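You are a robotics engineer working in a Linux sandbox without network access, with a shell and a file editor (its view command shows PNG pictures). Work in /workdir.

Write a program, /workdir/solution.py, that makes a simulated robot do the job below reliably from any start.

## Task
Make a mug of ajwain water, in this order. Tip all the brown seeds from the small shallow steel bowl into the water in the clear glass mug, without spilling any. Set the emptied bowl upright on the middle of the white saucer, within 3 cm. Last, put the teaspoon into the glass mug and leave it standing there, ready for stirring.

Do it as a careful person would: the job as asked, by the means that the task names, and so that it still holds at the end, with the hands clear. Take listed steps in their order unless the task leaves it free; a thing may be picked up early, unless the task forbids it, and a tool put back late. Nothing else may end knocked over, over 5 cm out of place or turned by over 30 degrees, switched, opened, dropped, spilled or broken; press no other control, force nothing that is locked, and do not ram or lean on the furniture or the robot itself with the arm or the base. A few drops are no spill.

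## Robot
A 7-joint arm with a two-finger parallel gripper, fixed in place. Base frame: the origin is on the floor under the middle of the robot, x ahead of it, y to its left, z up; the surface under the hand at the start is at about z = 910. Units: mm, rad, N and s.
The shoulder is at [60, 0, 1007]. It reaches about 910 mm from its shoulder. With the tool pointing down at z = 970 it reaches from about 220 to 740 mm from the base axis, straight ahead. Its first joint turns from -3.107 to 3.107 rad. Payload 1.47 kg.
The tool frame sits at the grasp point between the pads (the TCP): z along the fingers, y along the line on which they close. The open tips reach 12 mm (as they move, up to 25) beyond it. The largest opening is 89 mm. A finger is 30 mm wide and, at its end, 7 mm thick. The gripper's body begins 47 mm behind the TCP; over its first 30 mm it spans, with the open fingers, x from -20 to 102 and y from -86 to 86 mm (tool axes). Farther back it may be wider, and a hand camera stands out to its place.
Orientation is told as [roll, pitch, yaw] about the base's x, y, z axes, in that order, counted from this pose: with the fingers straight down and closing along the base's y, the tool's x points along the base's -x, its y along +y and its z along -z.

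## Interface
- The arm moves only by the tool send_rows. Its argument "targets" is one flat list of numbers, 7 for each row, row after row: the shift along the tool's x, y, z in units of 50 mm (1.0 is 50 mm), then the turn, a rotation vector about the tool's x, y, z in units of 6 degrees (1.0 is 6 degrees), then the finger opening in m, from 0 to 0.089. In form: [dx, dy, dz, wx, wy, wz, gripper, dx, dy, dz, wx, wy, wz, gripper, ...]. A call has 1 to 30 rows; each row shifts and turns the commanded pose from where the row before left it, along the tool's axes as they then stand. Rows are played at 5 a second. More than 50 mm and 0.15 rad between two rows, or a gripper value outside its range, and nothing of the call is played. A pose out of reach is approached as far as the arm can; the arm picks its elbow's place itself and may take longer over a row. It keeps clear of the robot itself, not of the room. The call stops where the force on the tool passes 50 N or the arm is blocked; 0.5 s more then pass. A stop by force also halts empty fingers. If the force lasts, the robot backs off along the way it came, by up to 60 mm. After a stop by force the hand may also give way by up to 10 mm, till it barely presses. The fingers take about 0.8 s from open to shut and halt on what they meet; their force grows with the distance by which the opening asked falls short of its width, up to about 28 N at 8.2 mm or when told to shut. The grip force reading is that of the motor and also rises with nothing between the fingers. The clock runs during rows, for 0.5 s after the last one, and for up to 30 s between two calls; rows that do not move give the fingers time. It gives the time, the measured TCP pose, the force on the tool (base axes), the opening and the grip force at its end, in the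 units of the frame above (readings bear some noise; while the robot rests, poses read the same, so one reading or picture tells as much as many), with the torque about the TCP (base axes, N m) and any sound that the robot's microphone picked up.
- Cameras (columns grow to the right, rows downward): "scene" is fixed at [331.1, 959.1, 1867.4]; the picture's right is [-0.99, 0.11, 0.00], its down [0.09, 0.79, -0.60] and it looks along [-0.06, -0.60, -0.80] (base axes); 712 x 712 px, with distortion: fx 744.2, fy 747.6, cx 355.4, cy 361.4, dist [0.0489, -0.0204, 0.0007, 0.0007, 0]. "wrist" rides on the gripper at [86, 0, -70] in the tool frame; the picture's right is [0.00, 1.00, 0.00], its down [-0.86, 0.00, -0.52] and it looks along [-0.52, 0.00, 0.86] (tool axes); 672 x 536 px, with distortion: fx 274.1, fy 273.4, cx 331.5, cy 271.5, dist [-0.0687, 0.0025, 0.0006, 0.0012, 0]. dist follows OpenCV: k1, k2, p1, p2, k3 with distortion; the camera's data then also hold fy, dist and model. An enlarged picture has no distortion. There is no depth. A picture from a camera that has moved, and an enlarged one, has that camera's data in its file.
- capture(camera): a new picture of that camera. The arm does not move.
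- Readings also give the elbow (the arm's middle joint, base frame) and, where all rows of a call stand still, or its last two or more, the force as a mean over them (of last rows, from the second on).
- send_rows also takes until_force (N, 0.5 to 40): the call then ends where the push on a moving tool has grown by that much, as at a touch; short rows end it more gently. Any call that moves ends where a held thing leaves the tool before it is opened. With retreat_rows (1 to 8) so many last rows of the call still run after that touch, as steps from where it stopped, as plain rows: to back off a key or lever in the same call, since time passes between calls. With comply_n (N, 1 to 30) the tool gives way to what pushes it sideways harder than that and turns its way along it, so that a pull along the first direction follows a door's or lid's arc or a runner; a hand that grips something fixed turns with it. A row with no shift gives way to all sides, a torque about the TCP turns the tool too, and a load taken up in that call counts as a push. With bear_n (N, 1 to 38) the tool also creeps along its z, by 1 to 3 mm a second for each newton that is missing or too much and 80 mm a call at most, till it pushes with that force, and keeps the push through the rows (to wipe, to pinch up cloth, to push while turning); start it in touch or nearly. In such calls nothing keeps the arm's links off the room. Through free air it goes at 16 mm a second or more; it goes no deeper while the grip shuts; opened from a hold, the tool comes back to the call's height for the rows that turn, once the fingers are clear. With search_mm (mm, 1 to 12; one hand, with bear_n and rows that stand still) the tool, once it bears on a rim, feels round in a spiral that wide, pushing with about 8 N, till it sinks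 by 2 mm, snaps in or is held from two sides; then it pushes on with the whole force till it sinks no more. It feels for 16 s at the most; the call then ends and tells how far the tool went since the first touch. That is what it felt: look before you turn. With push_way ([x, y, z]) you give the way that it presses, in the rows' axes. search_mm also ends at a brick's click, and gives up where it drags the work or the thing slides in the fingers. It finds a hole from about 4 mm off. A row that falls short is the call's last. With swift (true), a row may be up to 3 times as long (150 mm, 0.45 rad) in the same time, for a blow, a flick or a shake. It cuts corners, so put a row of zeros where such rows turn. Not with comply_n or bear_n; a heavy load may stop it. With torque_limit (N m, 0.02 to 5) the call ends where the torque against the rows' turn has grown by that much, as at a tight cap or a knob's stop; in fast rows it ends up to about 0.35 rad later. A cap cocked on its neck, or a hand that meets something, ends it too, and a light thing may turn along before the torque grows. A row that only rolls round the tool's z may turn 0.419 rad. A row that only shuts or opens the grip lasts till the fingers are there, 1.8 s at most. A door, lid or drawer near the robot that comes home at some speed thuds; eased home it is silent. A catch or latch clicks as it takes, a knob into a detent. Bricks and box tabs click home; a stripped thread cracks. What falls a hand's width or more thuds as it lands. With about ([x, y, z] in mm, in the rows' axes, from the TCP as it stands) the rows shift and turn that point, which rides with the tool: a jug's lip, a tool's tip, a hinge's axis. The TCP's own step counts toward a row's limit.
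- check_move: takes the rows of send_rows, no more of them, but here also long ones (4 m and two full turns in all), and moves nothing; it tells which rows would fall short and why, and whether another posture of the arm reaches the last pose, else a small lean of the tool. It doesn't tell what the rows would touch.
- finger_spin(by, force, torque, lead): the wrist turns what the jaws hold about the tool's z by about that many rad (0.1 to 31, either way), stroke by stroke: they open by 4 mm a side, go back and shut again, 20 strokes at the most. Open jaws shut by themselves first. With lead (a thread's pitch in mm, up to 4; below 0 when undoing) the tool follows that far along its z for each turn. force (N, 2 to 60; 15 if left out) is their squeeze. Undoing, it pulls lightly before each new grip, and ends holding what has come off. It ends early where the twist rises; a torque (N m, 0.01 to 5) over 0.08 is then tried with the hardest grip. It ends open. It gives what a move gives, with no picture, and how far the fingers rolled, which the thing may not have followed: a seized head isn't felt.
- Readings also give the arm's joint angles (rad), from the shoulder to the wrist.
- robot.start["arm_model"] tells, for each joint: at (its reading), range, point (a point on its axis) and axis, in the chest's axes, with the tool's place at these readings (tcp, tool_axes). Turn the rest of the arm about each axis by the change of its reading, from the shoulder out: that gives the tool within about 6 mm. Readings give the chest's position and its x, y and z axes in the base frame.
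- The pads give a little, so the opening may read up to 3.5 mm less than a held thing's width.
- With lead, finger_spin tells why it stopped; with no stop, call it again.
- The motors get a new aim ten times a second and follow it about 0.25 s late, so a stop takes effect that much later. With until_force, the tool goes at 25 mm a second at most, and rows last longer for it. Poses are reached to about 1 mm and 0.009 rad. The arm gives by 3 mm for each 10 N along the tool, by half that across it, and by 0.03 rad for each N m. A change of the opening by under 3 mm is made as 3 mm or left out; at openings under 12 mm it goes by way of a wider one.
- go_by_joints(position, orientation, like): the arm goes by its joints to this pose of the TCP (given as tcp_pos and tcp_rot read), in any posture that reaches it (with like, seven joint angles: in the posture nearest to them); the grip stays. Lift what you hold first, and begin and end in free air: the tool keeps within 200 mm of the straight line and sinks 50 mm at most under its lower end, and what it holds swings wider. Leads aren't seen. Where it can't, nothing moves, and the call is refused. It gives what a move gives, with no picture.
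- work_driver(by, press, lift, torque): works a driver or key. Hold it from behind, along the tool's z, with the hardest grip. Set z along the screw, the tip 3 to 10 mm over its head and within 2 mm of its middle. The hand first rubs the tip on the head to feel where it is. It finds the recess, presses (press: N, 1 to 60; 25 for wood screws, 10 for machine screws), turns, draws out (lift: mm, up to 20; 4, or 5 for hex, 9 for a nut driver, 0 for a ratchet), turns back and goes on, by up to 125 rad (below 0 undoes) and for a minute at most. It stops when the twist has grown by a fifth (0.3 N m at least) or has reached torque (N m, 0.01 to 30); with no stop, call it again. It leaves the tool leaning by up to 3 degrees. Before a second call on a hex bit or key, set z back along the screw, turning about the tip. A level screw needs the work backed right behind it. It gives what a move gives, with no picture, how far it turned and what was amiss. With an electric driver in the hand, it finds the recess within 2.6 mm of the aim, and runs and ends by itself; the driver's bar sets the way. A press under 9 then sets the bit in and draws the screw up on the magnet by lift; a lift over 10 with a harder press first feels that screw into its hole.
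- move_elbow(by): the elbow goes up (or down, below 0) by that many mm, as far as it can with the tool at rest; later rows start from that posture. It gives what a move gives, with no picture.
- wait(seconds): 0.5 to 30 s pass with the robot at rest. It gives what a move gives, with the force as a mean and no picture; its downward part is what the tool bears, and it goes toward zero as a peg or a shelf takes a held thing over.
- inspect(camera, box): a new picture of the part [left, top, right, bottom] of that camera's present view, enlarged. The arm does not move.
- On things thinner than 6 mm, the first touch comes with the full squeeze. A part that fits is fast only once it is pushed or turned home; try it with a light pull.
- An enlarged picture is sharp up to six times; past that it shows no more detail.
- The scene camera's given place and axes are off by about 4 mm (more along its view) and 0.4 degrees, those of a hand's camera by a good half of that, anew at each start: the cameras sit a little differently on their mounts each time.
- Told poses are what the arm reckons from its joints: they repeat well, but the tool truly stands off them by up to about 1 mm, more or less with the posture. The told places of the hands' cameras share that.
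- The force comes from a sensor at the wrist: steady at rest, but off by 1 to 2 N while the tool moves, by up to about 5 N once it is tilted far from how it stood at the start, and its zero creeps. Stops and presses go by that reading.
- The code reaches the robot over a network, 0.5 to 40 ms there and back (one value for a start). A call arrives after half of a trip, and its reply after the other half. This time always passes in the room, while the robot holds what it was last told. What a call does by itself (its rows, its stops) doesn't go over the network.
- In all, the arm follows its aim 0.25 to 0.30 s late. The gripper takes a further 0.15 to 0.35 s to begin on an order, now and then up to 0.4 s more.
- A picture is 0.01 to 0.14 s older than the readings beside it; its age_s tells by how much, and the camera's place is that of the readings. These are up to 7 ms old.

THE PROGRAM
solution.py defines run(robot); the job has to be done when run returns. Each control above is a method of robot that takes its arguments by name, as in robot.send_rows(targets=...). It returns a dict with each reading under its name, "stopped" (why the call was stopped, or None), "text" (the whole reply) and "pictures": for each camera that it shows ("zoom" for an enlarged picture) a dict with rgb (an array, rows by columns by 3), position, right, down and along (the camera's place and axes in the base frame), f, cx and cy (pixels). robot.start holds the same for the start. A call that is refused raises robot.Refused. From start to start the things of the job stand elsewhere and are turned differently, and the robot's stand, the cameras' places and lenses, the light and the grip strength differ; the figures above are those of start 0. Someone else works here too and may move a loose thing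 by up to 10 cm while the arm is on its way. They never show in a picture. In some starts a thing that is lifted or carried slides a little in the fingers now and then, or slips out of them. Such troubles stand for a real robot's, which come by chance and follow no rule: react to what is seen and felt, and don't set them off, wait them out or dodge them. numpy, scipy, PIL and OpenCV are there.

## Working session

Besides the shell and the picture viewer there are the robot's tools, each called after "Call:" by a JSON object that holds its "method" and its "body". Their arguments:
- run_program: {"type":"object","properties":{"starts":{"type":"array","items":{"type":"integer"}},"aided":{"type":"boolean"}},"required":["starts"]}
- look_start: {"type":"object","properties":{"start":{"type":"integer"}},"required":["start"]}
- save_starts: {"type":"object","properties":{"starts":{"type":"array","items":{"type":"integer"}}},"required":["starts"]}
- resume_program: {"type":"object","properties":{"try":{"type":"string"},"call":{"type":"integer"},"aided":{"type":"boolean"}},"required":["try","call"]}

Start 0 reads:
time_s: 0.0
tcp_pos: [238.5, 313.1, 1250.8]
tcp_rot: [0.0, 0.0, 0.0]
contact_force: [0.0, 0.0, 0.0]
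moment: [0.0, 0.0, 0.0]
width: 88.8
finger_force: 0.0
joint angles: [1.031, -0.208, 0.016, 1.419, 0.003, 1.93, -2.093]
elbow: [55.0, -7.0, 1304.8]
chest position: [0.1, 0.0, 1006.9]
chest axes: [[1.0, 0.0004, 0.0], [-0.0004, 1.0, 0.0], [0.0, 0.0, 1.0]]
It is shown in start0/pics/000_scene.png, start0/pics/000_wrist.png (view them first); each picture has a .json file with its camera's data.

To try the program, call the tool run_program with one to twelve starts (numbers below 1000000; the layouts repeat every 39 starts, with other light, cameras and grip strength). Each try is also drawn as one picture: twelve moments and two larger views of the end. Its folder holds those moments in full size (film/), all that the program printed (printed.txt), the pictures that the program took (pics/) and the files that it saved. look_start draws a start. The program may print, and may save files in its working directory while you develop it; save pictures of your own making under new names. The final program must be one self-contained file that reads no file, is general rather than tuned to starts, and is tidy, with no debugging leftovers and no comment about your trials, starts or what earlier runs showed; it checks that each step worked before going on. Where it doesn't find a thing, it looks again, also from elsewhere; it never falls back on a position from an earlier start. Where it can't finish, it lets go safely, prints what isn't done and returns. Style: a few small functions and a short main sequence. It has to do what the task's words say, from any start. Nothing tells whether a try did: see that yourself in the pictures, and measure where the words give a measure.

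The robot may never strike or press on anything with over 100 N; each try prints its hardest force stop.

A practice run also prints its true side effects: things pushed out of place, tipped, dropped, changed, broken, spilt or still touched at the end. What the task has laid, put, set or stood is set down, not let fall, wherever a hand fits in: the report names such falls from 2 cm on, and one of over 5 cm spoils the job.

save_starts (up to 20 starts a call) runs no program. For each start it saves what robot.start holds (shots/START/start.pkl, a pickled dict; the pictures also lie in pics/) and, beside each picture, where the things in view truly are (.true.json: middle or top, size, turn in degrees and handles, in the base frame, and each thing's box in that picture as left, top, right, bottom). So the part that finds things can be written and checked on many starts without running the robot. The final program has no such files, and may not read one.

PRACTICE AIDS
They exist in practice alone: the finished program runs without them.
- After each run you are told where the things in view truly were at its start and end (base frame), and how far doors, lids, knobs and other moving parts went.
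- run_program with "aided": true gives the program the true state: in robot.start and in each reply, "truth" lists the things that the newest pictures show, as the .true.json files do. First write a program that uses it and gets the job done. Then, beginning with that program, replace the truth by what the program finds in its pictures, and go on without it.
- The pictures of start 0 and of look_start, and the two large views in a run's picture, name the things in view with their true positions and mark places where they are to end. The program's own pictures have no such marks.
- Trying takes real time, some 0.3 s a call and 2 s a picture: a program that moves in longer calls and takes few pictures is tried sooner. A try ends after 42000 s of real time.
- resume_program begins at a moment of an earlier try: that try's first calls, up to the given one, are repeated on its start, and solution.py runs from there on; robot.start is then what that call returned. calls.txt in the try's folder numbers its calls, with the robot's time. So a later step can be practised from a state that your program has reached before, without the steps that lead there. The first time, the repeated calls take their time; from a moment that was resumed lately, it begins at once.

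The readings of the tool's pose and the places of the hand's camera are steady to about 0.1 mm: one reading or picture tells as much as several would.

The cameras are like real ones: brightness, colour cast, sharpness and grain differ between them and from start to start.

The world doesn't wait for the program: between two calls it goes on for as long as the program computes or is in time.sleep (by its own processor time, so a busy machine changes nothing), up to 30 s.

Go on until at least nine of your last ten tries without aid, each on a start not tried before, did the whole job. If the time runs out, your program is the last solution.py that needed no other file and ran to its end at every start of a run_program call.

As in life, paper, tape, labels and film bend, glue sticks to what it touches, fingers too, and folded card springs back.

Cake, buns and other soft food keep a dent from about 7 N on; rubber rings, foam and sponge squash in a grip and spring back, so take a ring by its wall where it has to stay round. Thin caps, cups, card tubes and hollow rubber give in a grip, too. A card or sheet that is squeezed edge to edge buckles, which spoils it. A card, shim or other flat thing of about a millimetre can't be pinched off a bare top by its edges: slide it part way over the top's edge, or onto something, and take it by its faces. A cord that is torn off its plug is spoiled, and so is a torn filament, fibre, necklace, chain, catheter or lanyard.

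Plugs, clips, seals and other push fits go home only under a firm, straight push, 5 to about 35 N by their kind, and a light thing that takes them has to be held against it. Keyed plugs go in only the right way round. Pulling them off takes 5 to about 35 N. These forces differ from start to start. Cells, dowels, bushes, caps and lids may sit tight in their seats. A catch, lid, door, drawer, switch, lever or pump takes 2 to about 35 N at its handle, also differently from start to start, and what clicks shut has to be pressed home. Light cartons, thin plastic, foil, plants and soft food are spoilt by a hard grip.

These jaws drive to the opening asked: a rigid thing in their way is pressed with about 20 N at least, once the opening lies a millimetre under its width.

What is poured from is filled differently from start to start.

```bash
cd /workdir; ls -laR . | head -50; cat start0/pics/*.json; nproc; python3 -c "import cv2, scipy, numpy; print(cv2.__version__, scipy.__version__, numpy.__version__)"; pip list 2>/dev/null
```

```text
.:
total 16
drwxr-xr-x  4 agent agent 4096 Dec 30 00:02 .
drwxr-xr-x 22 root  root  4096 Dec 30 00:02 ..
drwxr-xr-x  2 agent agent 4096 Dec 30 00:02 pics
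drwxr-xr-x  3 agent agent 4096 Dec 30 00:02 start0

./pics:
total 8
drwxr-xr-x 2 agent agent 4096 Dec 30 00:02 .
drwxr-xr-x 4 agent agent 4096 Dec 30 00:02 ..

./start0:
total 12
drwxr-xr-x 3 agent agent 4096 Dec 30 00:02 .
drwxr-xr-x 4 agent agent 4096 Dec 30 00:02 ..
drwxr-xr-x 2 agent agent 4096 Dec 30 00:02 pics

./start0/pics:
total 1268
drwxr-xr-x 2 agent agent   4096 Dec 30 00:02 .
drwxr-xr-x 3 agent agent   4096 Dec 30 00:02 ..
-rw-r--r-- 1 agent agent    274 Jan  1  1970 000_scene.json
-rw-r--r-- 1 agent agent 771471 Jan  1  1970 000_scene.png
-rw-r--r-- 1 agent agent    269 Jan  1  1970 000_wrist.json
-rw-r--r-- 1 agent agent 504474 Jan  1  1970 000_wrist.png
{"position": [331.1, 959.1, 1867.4], "right": [-0.9943, 0.1068, 0.0], "down": [0.0852, 0.7928, -0.6036], "along": [-0.0645, -0.6001, -0.7973], "f": 744.2, "cx": 355.4, "cy": 361.4, "fy": 747.6, "dist": [0.0489, -0.0204, 0.0007, 0.0007, 0], "model": "radial", "age_s": 0.064}{"position": [152.3, 312.0, 1320.5], "right": [-0.0007, 1.0, 0.0003], "down": [0.856, 0.0005, 0.5168], "along": [0.5168, 0.0006, -0.856], "f": 274.1, "cx": 331.5, "cy": 271.5, "fy": 273.4, "dist": [-0.0687, 0.0025, 0.0006, 0.0012, 0], "model": "radial", "age_s": 0.015}2
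4.12.0 1.16.1 2.3.5
```

View /workdir/start0/pics/000_scene.png

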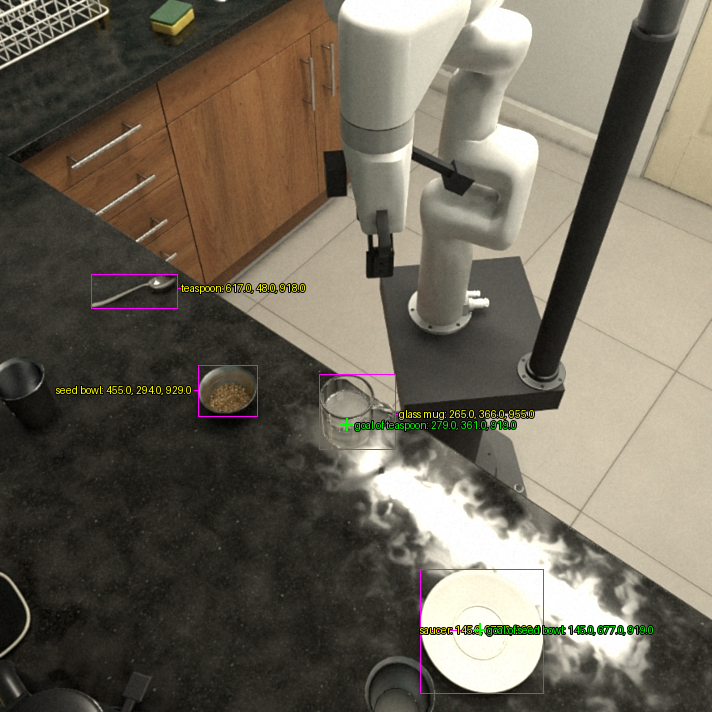

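View /workdir/start0/pics/000_wrist.png

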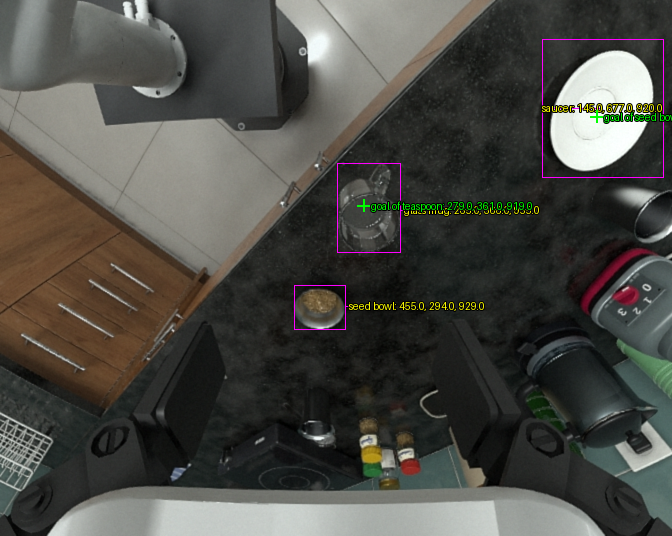

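Call:
{"method": "save_starts", "body": {"starts": [0,1,2,3,4,5,6,7,8,9,10,11,12,13,14,15,16,17,18,19]}}

```text
shots/0: start.pkl, pics/000_scene.true.json, pics/000_wrist.true.json
shots/1: start.pkl, pics/000_scene.true.json, pics/000_wrist.true.json
shots/2: start.pkl, pics/000_scene.true.json, pics/000_wrist.true.json
shots/3: start.pkl, pics/000_scene.true.json, pics/000_wrist.true.json
shots/4: start.pkl, pics/000_scene.true.json, pics/000_wrist.true.json
shots/5: start.pkl, pics/000_scene.true.json, pics/000_wrist.true.json
shots/6: start.pkl, pics/000_scene.true.json, pics/000_wrist.true.json
shots/7: start.pkl, pics/000_scene.true.json, pics/000_wrist.true.json
shots/8: start.pkl, pics/000_scene.true.json, pics/000_wrist.true.json
shots/9: start.pkl, pics/000_scene.true.json, pics/000_wrist.true.json
shots/10: start.pkl, pics/000_scene.true.json, pics/000_wrist.true.json
shots/11: start.pkl, pics/000_scene.true.json, pics/000_wrist.true.json
shots/12: start.pkl, pics/000_scene.true.json, pics/000_wrist.true.json
shots/13: start.pkl, pics/000_scene.true.json, pics/000_wrist.true.json
shots/14: start.pkl, pics/000_scene.true.json, pics/000_wrist.true.json
shots/15: start.pkl, pics/000_scene.true.json, pics/000_wrist.true.json
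shots/16: start.pkl, pics/000_scene.true.json, pics/000_wrist.true.json
shots/17: start.pkl, pics/000_scene.true.json, pics/000_wrist.true.json
shots/18: start.pkl, pics/000_scene.true.json, pics/000_wrist.true.json
shots/19: start.pkl, pics/000_scene.true.json, pics/000_wrist.true.json
```

```bash
cd /workdir; cat > /tmp/m.py <<'E'
import pickle,json,numpy as np,cv2
ims=[];ws=[]
for s in range(20):
    d=pickle.load(open(f'shots/{s}/start.pkl','rb'))
    t=json.load(open(f'shots/{s}/pics/000_scene.true.json'))
    sc=d['pictures']['scene']
    print(s,d['tcp_pos'],d['tcp_rot'],d['chest position'],d['arm_model']['point'][0],'cam',sc['position'],sc['along'],sc['f'],sc['rgb'].shape, d['pictures']['wrist']['f'],d['pictures']['wrist']['rgb'].shape)
    for th in t['things']:
        print('    ',th['name'],th.get('centre',th.get('top')),th['size'],th['yaw'],th.get('foot_top_z'),th.get('handles'),th.get('box'))
    ims.append(cv2.resize(sc['rgb'],(500,500),interpolation=cv2.INTER_AREA)); ws.append(cv2.resize(d['pictures']['wrist']['rgb'],(500,400),interpolation=cv2.INTER_AREA))
for k in range(2):
    a=ims[k*10:k*10+10]+[ims[0]*0]*2
    cv2.imwrite(f'/tmp/sc{k}.png',np.vstack([np.hstack(a[i*4:i*4+4]) for i in range(3)])[...,::-1])
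    a=ws[k*10:k*10+10]+[ws[0]*0]*2
    cv2.imwrite(f'/tmp/w{k}.png',np.vstack([np.hstack(a[i*4:i*4+4]) for i in range(3)])[...,::-1])
E
python3 /tmp/m.py
```

```text
0 [238.5, 313.1, 1250.8] [0.0, 0.0, 0.0] [0.1, 0.0, 1006.9] [60.0, 0.0, 0.0] cam [ 331.1  959.1 1867.4] [-0.0645 -0.6001 -0.7973] 744.2 (712, 712, 3) 274.1 (536, 672, 3)
     seed bowl [455.0, 294.0, 929.0] [87.0, 85.0, 39.0] 157.0 [910.0, 949.0] None [198, 365, 257, 416]
     glass mug [265.0, 366.0, 955.0] [108.0, 77.0, 90.0] 163.0 [910.0, 1000.0] [[217.0, 380.0, 966.0]] [319, 374, 395, 449]
     saucer [145.0, 677.0, 920.0] [150.0, 148.0, 20.0] -132.0 [910.0, 930.0] None [420, 569, 543, 693]
     teaspoon [617.0, 48.0, 918.0] [149.0, 32.0, 15.0] -163.0 [910.0, 925.0] [[637.0, 54.0, 917.0]] [91, 274, 177, 308]
     glass mug [279.0, 361.0, 919.0] [51.0, 51.0] 163.0 None None None
1 [274.6, 164.8, 1294.6] [-0.002, 0.002, -0.002] [0.0, -0.0, 1006.9] [60.0, 0.0, 0.0] cam [-118.2  946.7 1655.3] [ 0.4439 -0.6445 -0.6226] 687.2 (712, 712, 3) 274.1 (536, 672, 3)
     seed bowl [546.0, 550.0, 929.0] [87.0, 85.0, 39.0] 162.0 [910.0, 949.0] None [95, 422, 159, 474]
     glass mug [300.0, 315.0, 955.0] [108.0, 77.0, 90.0] 107.0 [910.0, 1000.0] [[286.0, 363.0, 966.0]] [340, 369, 393, 445]
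     saucer [128.0, 492.0, 920.0] [150.0, 148.0, 20.0] 134.0 [910.0, 930.0] None [336, 517, 459, 624]
     teaspoon [465.0, 290.0, 918.0] [149.0, 32.0, 15.0] 140.0 [910.0, 925.0] [[481.0, 277.0, 917.0]] [278, 358, 305, 412]
     glass mug [305.0, 301.0, 919.0] [51.0, 51.0] 107.0 None None None
2 [175.9, 267.8, 1299.7] [0.0, -0.001, 0.001] [0.0, -0.1, 1007.1] [60.0, 0.0, 0.0] cam [ -83.7  996.  1807.7] [ 0.3136 -0.5615 -0.7657] 708.2 (712, 712, 3) 274.1 (536, 672, 3)
     seed bowl [662.0, 438.0, 929.0] [87.0, 85.0, 39.0] 37.0 [910.0, 949.0] None [107, 288, 159, 331]
     glass mug [248.0, 501.0, 955.0] [108.0, 77.0, 90.0] 85.0 [910.0, 1000.0] [[253.0, 551.0, 966.0]] [298, 382, 355, 458]
     saucer [37.0, 634.0, 920.0] [150.0, 148.0, 20.0] 27.0 [910.0, 930.0] None [352, 526, 469, 641]
     teaspoon [471.0, 78.0, 918.0] [149.0, 32.0, 15.0] 92.0 [910.0, 925.0] [[472.0, 57.0, 917.0]] [315, 215, 356, 258]
3 [217.9, 325.2, 1250.1] [0.0, 0.0, 0.0] [-0.2, 0.0, 1006.9] [60.0, 0.0, 0.0] cam [ 662.7 -328.4 1700.7] [-0.3963  0.6278 -0.67  ] 718.8 (712, 712, 3) 274.1 (536, 672, 3)
     seed bowl [332.0, 193.0, 929.0] [87.0, 85.0, 39.0] -5.0 [910.0, 949.0] None [322, 445, 388, 502]
     glass mug [449.0, 472.0, 955.0] [108.0, 77.0, 90.0] -126.0 [910.0, 1000.0] [[419.0, 432.0, 966.0]] [488, 335, 561, 411]
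     saucer [126.0, 559.0, 920.0] [150.0, 148.0, 20.0] -45.0 [910.0, 930.0] None [326, 268, 410, 319]
     teaspoon [568.0, 144.0, 918.0] [149.0, 32.0, 15.0] -7.0 [910.0, 925.0] [[547.0, 146.0, 917.0]] [448, 563, 562, 639]
     steel tumbler [226.0, 651.0, 957.0] [76.0, 74.0, 93.0] -45.0 [910.0, 1003.0] None [423, 238, 467, 301]
4 [-52.5, 387.7, 1250.4] [-0.002, 0.0, 0.002] [-0.1, -0.0, 1006.9] [60.0, 0.0, 0.0] cam [ 419.  -126.2 1878.5] [-0.1438  0.5083 -0.8491] 664.0 (712, 712, 3) 274.1 (536, 672, 3)
     seed bowl [552.0, 469.0, 929.0] [87.0, 85.0, 39.0] 104.0 [910.0, 949.0] None [509, 357, 565, 406]
     glass mug [314.0, 555.0, 955.0] [108.0, 77.0, 90.0] 77.0 [910.0, 1000.0] [[326.0, 604.0, 966.0]] [379, 273, 428, 341]
     saucer [-1.0, 521.0, 920.0] [150.0, 148.0, 20.0] -172.0 [910.0, 930.0] None [189, 255, 272, 322]
     teaspoon [362.0, 156.0, 918.0] [149.0, 32.0, 15.0] -141.0 [910.0, 925.0] [[378.0, 169.0, 917.0]] [323, 518, 418, 563]
     glass mug [311.0, 540.0, 919.0] [51.0, 51.0] 77.0 None None None
5 [322.0, 222.9, 1250.2] [0.0, 0.002, 0.0] [0.0, 0.3, 1007.0] [60.0, 0.0, 0.0] cam [ 888.7 -249.4 1801.2] [-0.4666  0.4219 -0.7773] 652.5 (712, 712, 3) 274.1 (536, 672, 3)
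     seed bowl [525.0, 234.0, 929.0] [87.0, 85.0, 39.0] 82.0 [910.0, 949.0] None [402, 383, 457, 433]
     glass mug [461.0, 404.0, 955.0] [108.0, 77.0, 90.0] -165.0 [910.0, 1000.0] [[413.0, 392.0, 966.0]] [444, 296, 507, 362]
     saucer [145.0, 526.0, 920.0] [150.0, 148.0, 20.0] -56.0 [910.0, 930.0] None [358, 196, 431, 244]
     teaspoon [668.0, -8.0, 918.0] [149.0, 32.0, 15.0] 98.0 [910.0, 925.0] [[671.0, -28.0, 917.0]] [343, 538, 416, 629]
6 [369.2, -80.5, 1250.9] [0.0, 0.0, 0.002] [-0.1, 0.1, 1006.9] [60.0, 0.0, 0.0] cam [ 226.   661.9 1883.5] [ 0.0896 -0.5577 -0.8252] 658.1 (712, 712, 3) 274.1 (536, 672, 3)
     seed bowl [616.0, 276.0, 929.0] [87.0, 85.0, 39.0] -14.0 [910.0, 949.0] None [114, 446, 172, 499]
     glass mug [365.0, 343.0, 955.0] [108.0, 77.0, 90.0] 50.0 [910.0, 1000.0] [[397.0, 382.0, 966.0]] [260, 492, 327, 564]
     saucer [173.0, 313.0, 920.0] [150.0, 148.0, 20.0] -141.0 [910.0, 930.0] None [375, 494, 478, 595]
     teaspoon [667.0, -36.0, 918.0] [149.0, 32.0, 15.0] -32.0 [910.0, 925.0] [[649.0, -25.0, 917.0]] [149, 298, 207, 345]
     glass mug [356.0, 332.0, 919.0] [51.0, 51.0] 50.0 None None None
7 [38.1, 318.1, 1251.0] [0.002, 0.0, 0.0] [-0.2, -0.1, 1007.0] [60.0, 0.0, 0.0] cam [ 750.7 -114.5 1901.3] [-0.4369  0.3256 -0.8385] 675.2 (712, 712, 3) 274.1 (536, 672, 3)
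     seed bowl [407.0, 384.0, 929.0] [87.0, 85.0, 39.0] -2.0 [910.0, 949.0] None [442, 361, 496, 409]
     glass mug [288.0, 284.0, 955.0] [108.0, 77.0, 90.0] -115.0 [910.0, 1000.0] [[267.0, 239.0, 966.0]] [344, 327, 411, 393]
     saucer [19.0, 527.0, 920.0] [150.0, 148.0, 20.0] 48.0 [910.0, 930.0] None [352, 189, 427, 244]
     teaspoon [629.0, 166.0, 918.0] [149.0, 32.0, 15.0] -85.0 [910.0, 925.0] [[627.0, 187.0, 917.0]] [418, 545, 492, 620]
8 [390.7, -29.4, 1250.6] [0.002, 0.0, 0.004] [-0.2, 0.1, 1007.0] [60.0, 0.0, 0.0] cam [-541.3  452.2 1674. ] [ 0.7625 -0.1331 -0.6331] 651.9 (712, 712, 3) 274.1 (536, 672, 3)
     seed bowl [534.0, 386.0, 929.0] [87.0, 85.0, 39.0] 84.0 [910.0, 949.0] None [274, 288, 318, 323]
     glass mug [380.0, 229.0, 955.0] [108.0, 77.0, 90.0] -177.0 [910.0, 1000.0] [[330.0, 226.0, 966.0]] [368, 299, 412, 362]
     saucer [25.0, 566.0, 920.0] [150.0, 148.0, 20.0] 165.0 [910.0, 930.0] None [144, 491, 258, 586]
     teaspoon [702.0, 38.0, 918.0] [149.0, 32.0, 15.0] 35.0 [910.0, 925.0] [[685.0, 26.0, 917.0]] [417, 241, 470, 270]
     glass mug [394.0, 229.0, 919.0] [51.0, 51.0] -177.0 None None None
9 [284.0, 148.9, 1311.2] [0.0, 0.0, -0.004] [0.2, -0.0, 1007.1] [60.0, 0.0, 0.0] cam [-229.6  752.8 1836.2] [ 0.4669 -0.4001 -0.7886] 690.7 (712, 712, 3) 274.1 (536, 672, 3)
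     seed bowl [356.0, 202.0, 929.0] [87.0, 85.0, 39.0] 13.0 [910.0, 949.0] None [349, 294, 399, 336]
     glass mug [516.0, 434.0, 955.0] [108.0, 77.0, 90.0] -61.0 [910.0, 1000.0] [[540.0, 390.0, 966.0]] [176, 290, 231, 361]
     saucer [69.0, 535.0, 920.0] [150.0, 148.0, 20.0] -112.0 [910.0, 930.0] None [277, 509, 388, 617]
     teaspoon [614.0, 268.0, 918.0] [149.0, 32.0, 15.0] -34.0 [910.0, 925.0] [[597.0, 280.0, 917.0]] [248, 234, 264, 294]
     glass mug [509.0, 447.0, 919.0] [51.0, 51.0] -61.0 None None None
10 [261.2, 261.4, 1250.9] [0.0, -0.002, 0.002] [-0.0, -0.1, 1007.0] [60.0, 0.0, 0.0] cam [ 608.1 -330.8 1637.6] [-0.3122  0.7364 -0.6001] 682.7 (712, 712, 3) 274.1 (536, 672, 3)
     seed bowl [612.0, 417.0, 929.0] [87.0, 85.0, 39.0] -177.0 [910.0, 949.0] None [534, 442, 600, 496]
     glass mug [292.0, 331.0, 955.0] [108.0, 77.0, 90.0] 79.0 [910.0, 1000.0] [[302.0, 380.0, 966.0]] [298, 401, 356, 482]
     saucer [126.0, 508.0, 920.0] [150.0, 148.0, 20.0] 149.0 [910.0, 930.0] None [245, 332, 331, 384]
     teaspoon [631.0, 261.0, 918.0] [149.0, 32.0, 15.0] 47.0 [910.0, 925.0] [[617.0, 246.0, 917.0]] [505, 543, 607, 596]
     glass mug [289.0, 316.0, 919.0] [51.0, 51.0] 79.0 None None None
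11 [65.3, 313.8, 1250.4] [-0.002, 0.0, 0.002] [-0.0, -0.2, 1007.0] [60.0, 0.0, 0.0] cam [ 504.6  -85.  1858.7] [-0.281   0.4544 -0.8453] 840.8 (712, 712, 3) 274.1 (536, 672, 3)
     seed bowl [358.0, 539.0, 929.0] [87.0, 85.0, 39.0] 100.0 [910.0, 949.0] None [470, 313, 537, 373]
     glass mug [418.0, 233.0, 955.0] [108.0, 77.0, 90.0] 167.0 [910.0, 1000.0] [[369.0, 244.0, 966.0]] [394, 516, 483, 612]
     saucer [83.0, 482.0, 920.0] [150.0, 148.0, 20.0] 130.0 [910.0, 930.0] None [249, 248, 357, 335]
     teaspoon [508.0, 328.0, 918.0] [149.0, 32.0, 15.0] -19.0 [910.0, 925.0] [[488.0, 335.0, 917.0]] [488, 495, 588, 591]
     glass mug [433.0, 229.0, 919.0] [51.0, 51.0] 167.0 None None None
12 [152.7, 359.9, 1251.1] [0.0, -0.002, 0.0] [0.1, 0.1, 1007.0] [60.0, 0.0, 0.0] cam [ 620.   -67.2 1809.9] [-0.4048  0.4603 -0.7901] 774.9 (712, 712, 3) 274.1 (536, 672, 3)
     seed bowl [408.0, 203.0, 929.0] [87.0, 85.0, 39.0] 80.0 [910.0, 949.0] None [334, 544, 410, 618]
     glass mug [389.0, 574.0, 955.0] [108.0, 77.0, 90.0] -82.0 [910.0, 1000.0] [[396.0, 525.0, 966.0]] [510, 323, 577, 405]
     saucer [252.0, 446.0, 920.0] [150.0, 148.0, 20.0] 60.0 [910.0, 930.0] None [347, 345, 454, 433]
     teaspoon [336.0, 266.0, 918.0] [149.0, 32.0, 15.0] -136.0 [910.0, 925.0] [[351.0, 281.0, 917.0]] [301, 505, 420, 530]
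     glass mug [387.0, 589.0, 919.0] [51.0, 51.0] -82.0 None None None
13 [357.1, 160.6, 1250.9] [0.0, 0.0, 0.0] [-0.1, -0.1, 1007.0] [60.0, 0.0, 0.0] cam [ 778.   489.1 1739.5] [-0.4094 -0.5573 -0.7224] 702.1 (712, 712, 3) 274.1 (536, 672, 3)
     seed bowl [721.0, -32.0, 929.0] [87.0, 85.0, 39.0] 38.0 [910.0, 949.0] None [111, 511, 183, 578]
     glass mug [586.0, 122.0, 955.0] [108.0, 77.0, 90.0] 66.0 [910.0, 1000.0] [[607.0, 167.0, 966.0]] [267, 513, 334, 613]
     saucer [356.0, 148.0, 920.0] [150.0, 148.0, 20.0] -160.0 [910.0, 930.0] None [404, 453, 517, 550]
     teaspoon [448.0, -361.0, 918.0] [149.0, 32.0, 15.0] 22.0 [910.0, 925.0] [[429.0, -369.0, 917.0]] [185, 302, 245, 351]
     steel tumbler [620.0, 350.0, 957.0] [76.0, 74.0, 93.0] -90.0 [910.0, 1003.0] None [373, 706, 437, 724]
14 [214.0, 321.8, 1250.6] [0.0, 0.0, 0.0] [-0.1, 0.0, 1007.0] [60.0, 0.0, 0.0] cam [ 793.2  -70.1 1850.8] [-0.3746  0.3897 -0.8413] 762.1 (712, 712, 3) 274.1 (536, 672, 3)
     seed bowl [655.0, 393.0, 929.0] [87.0, 85.0, 39.0] -155.0 [910.0, 949.0] None [485, 429, 552, 490]
     glass mug [399.0, 388.0, 955.0] [108.0, 77.0, 90.0] -149.0 [910.0, 1000.0] [[356.0, 363.0, 966.0]] [335, 307, 412, 384]
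     saucer [186.0, 474.0, 920.0] [150.0, 148.0, 20.0] -104.0 [910.0, 930.0] None [264, 209, 359, 282]
     teaspoon [670.0, 215.0, 918.0] [149.0, 32.0, 15.0] -28.0 [910.0, 925.0] [[652.0, 225.0, 917.0]] [413, 518, 467, 631]
15 [229.9, 223.2, 1301.9] [0.0, 0.0, 0.0] [-0.0, -0.1, 1007.0] [60.0, 0.0, 0.0] cam [ 797.7 -154.3 1682. ] [-0.5039  0.4957 -0.7074] 737.1 (712, 712, 3) 274.1 (536, 672, 3)
     seed bowl [573.0, 441.0, 929.0] [87.0, 85.0, 39.0] -170.0 [910.0, 949.0] None [530, 418, 601, 478]
     glass mug [334.0, 276.0, 955.0] [108.0, 77.0, 90.0] 160.0 [910.0, 1000.0] [[287.0, 293.0, 966.0]] [314, 366, 376, 458]
     saucer [165.0, 463.0, 920.0] [150.0, 148.0, 20.0] 146.0 [910.0, 930.0] None [305, 267, 400, 329]
     teaspoon [568.0, 168.0, 918.0] [149.0, 32.0, 15.0] -149.0 [910.0, 925.0] [[585.0, 179.0, 917.0]] [350, 570, 482, 617]
16 [-8.2, 391.2, 1274.3] [0.002, 0.0, 0.003] [0.0, 0.0, 1007.0] [60.0, 0.0, 0.0] cam [ 130.1  895.1 1857.6] [ 0.2801 -0.4726 -0.8356] 824.4 (712, 712, 3) 274.1 (536, 672, 3)
     seed bowl [711.0, 403.0, 929.0] [87.0, 85.0, 39.0] -151.0 [910.0, 949.0] None [150, 261, 212, 315]
     glass mug [507.0, 637.0, 955.0] [108.0, 77.0, 90.0] -136.0 [910.0, 1000.0] [[471.0, 602.0, 966.0]] [144, 440, 242, 528]
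     saucer [280.0, 595.0, 920.0] [150.0, 148.0, 20.0] -134.0 [910.0, 930.0] None [315, 496, 443, 621]
     teaspoon [557.0, 317.0, 918.0] [149.0, 32.0, 15.0] 163.0 [910.0, 925.0] [[577.0, 311.0, 917.0]] [273, 273, 345, 333]
     glass mug [518.0, 647.0, 919.0] [51.0, 51.0] -136.0 None None None
17 [382.4, 85.0, 1250.8] [0.0, 0.0, -0.002] [0.2, -0.2, 1006.8] [60.0, 0.0, 0.0] cam [ 666.2  601.3 1731.7] [-0.2612 -0.6626 -0.702 ] 631.3 (712, 712, 3) 274.1 (536, 672, 3)
     seed bowl [457.0, -55.0, 929.0] [87.0, 85.0, 39.0] 94.0 [910.0, 949.0] None [302, 392, 355, 437]
     glass mug [718.0, -77.0, 955.0] [108.0, 77.0, 90.0] 75.0 [910.0, 1000.0] [[731.0, -28.0, 966.0]] [134, 401, 195, 474]
     saucer [377.0, 166.0, 920.0] [150.0, 148.0, 20.0] 133.0 [910.0, 930.0] None [380, 468, 482, 558]
     teaspoon [571.0, -180.0, 918.0] [149.0, 32.0, 15.0] 41.0 [910.0, 925.0] [[555.0, -194.0, 917.0]] [216, 366, 269, 420]
     glass mug [714.0, -91.0, 919.0] [51.0, 51.0] 75.0 None None None
18 [299.1, 114.6, 1250.7] [0.0, 0.0, 0.0] [-0.1, -0.1, 1007.0] [60.0, 0.0, 0.0] cam [ -64.  1010.1 1860.2] [ 0.2991 -0.6966 -0.6522] 951.4 (712, 712, 3) 274.1 (536, 672, 3)
     seed bowl [489.0, 248.0, 929.0] [87.0, 85.0, 39.0] 68.0 [910.0, 949.0] None [173, 405, 238, 459]
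     glass mug [292.0, 169.0, 955.0] [108.0, 77.0, 90.0] 121.0 [910.0, 1000.0] [[266.0, 211.0, 966.0]] [331, 375, 390, 460]
     saucer [358.0, 411.0, 920.0] [150.0, 148.0, 20.0] 17.0 [910.0, 930.0] None [170, 508, 294, 610]
     teaspoon [489.0, 88.0, 918.0] [149.0, 32.0, 15.0] 115.0 [910.0, 925.0] [[498.0, 69.0, 917.0]] [249, 343, 271, 405]
     glass mug [300.0, 156.0, 919.0] [51.0, 51.0] 121.0 None None None
19 [163.5, 275.0, 1304.0] [0.002, -0.002, 0.0] [-0.3, 0.0, 1006.9] [60.0, 0.0, 0.0] cam [ 478.6  906.3 1881.9] [-0.2197 -0.5436 -0.8101] 734.8 (712, 712, 3) 274.1 (536, 672, 3)
     seed bowl [327.0, 291.0, 929.0] [87.0, 85.0, 39.0] -101.0 [910.0, 949.0] None [274, 363, 331, 415]
     glass mug [453.0, 496.0, 955.0] [108.0, 77.0, 90.0] -67.0 [910.0, 1000.0] [[472.0, 450.0, 966.0]] [234, 498, 302, 580]
     saucer [93.0, 624.0, 920.0] [150.0, 148.0, 20.0] 176.0 [910.0, 930.0] None [492, 480, 606, 586]
     teaspoon [542.0, 142.0, 918.0] [149.0, 32.0, 15.0] 69.0 [910.0, 925.0] [[534.0, 122.0, 917.0]] [130, 332, 156, 407]
     glass mug [447.0, 509.0, 919.0] [51.0, 51.0] -67.0 None None None
```

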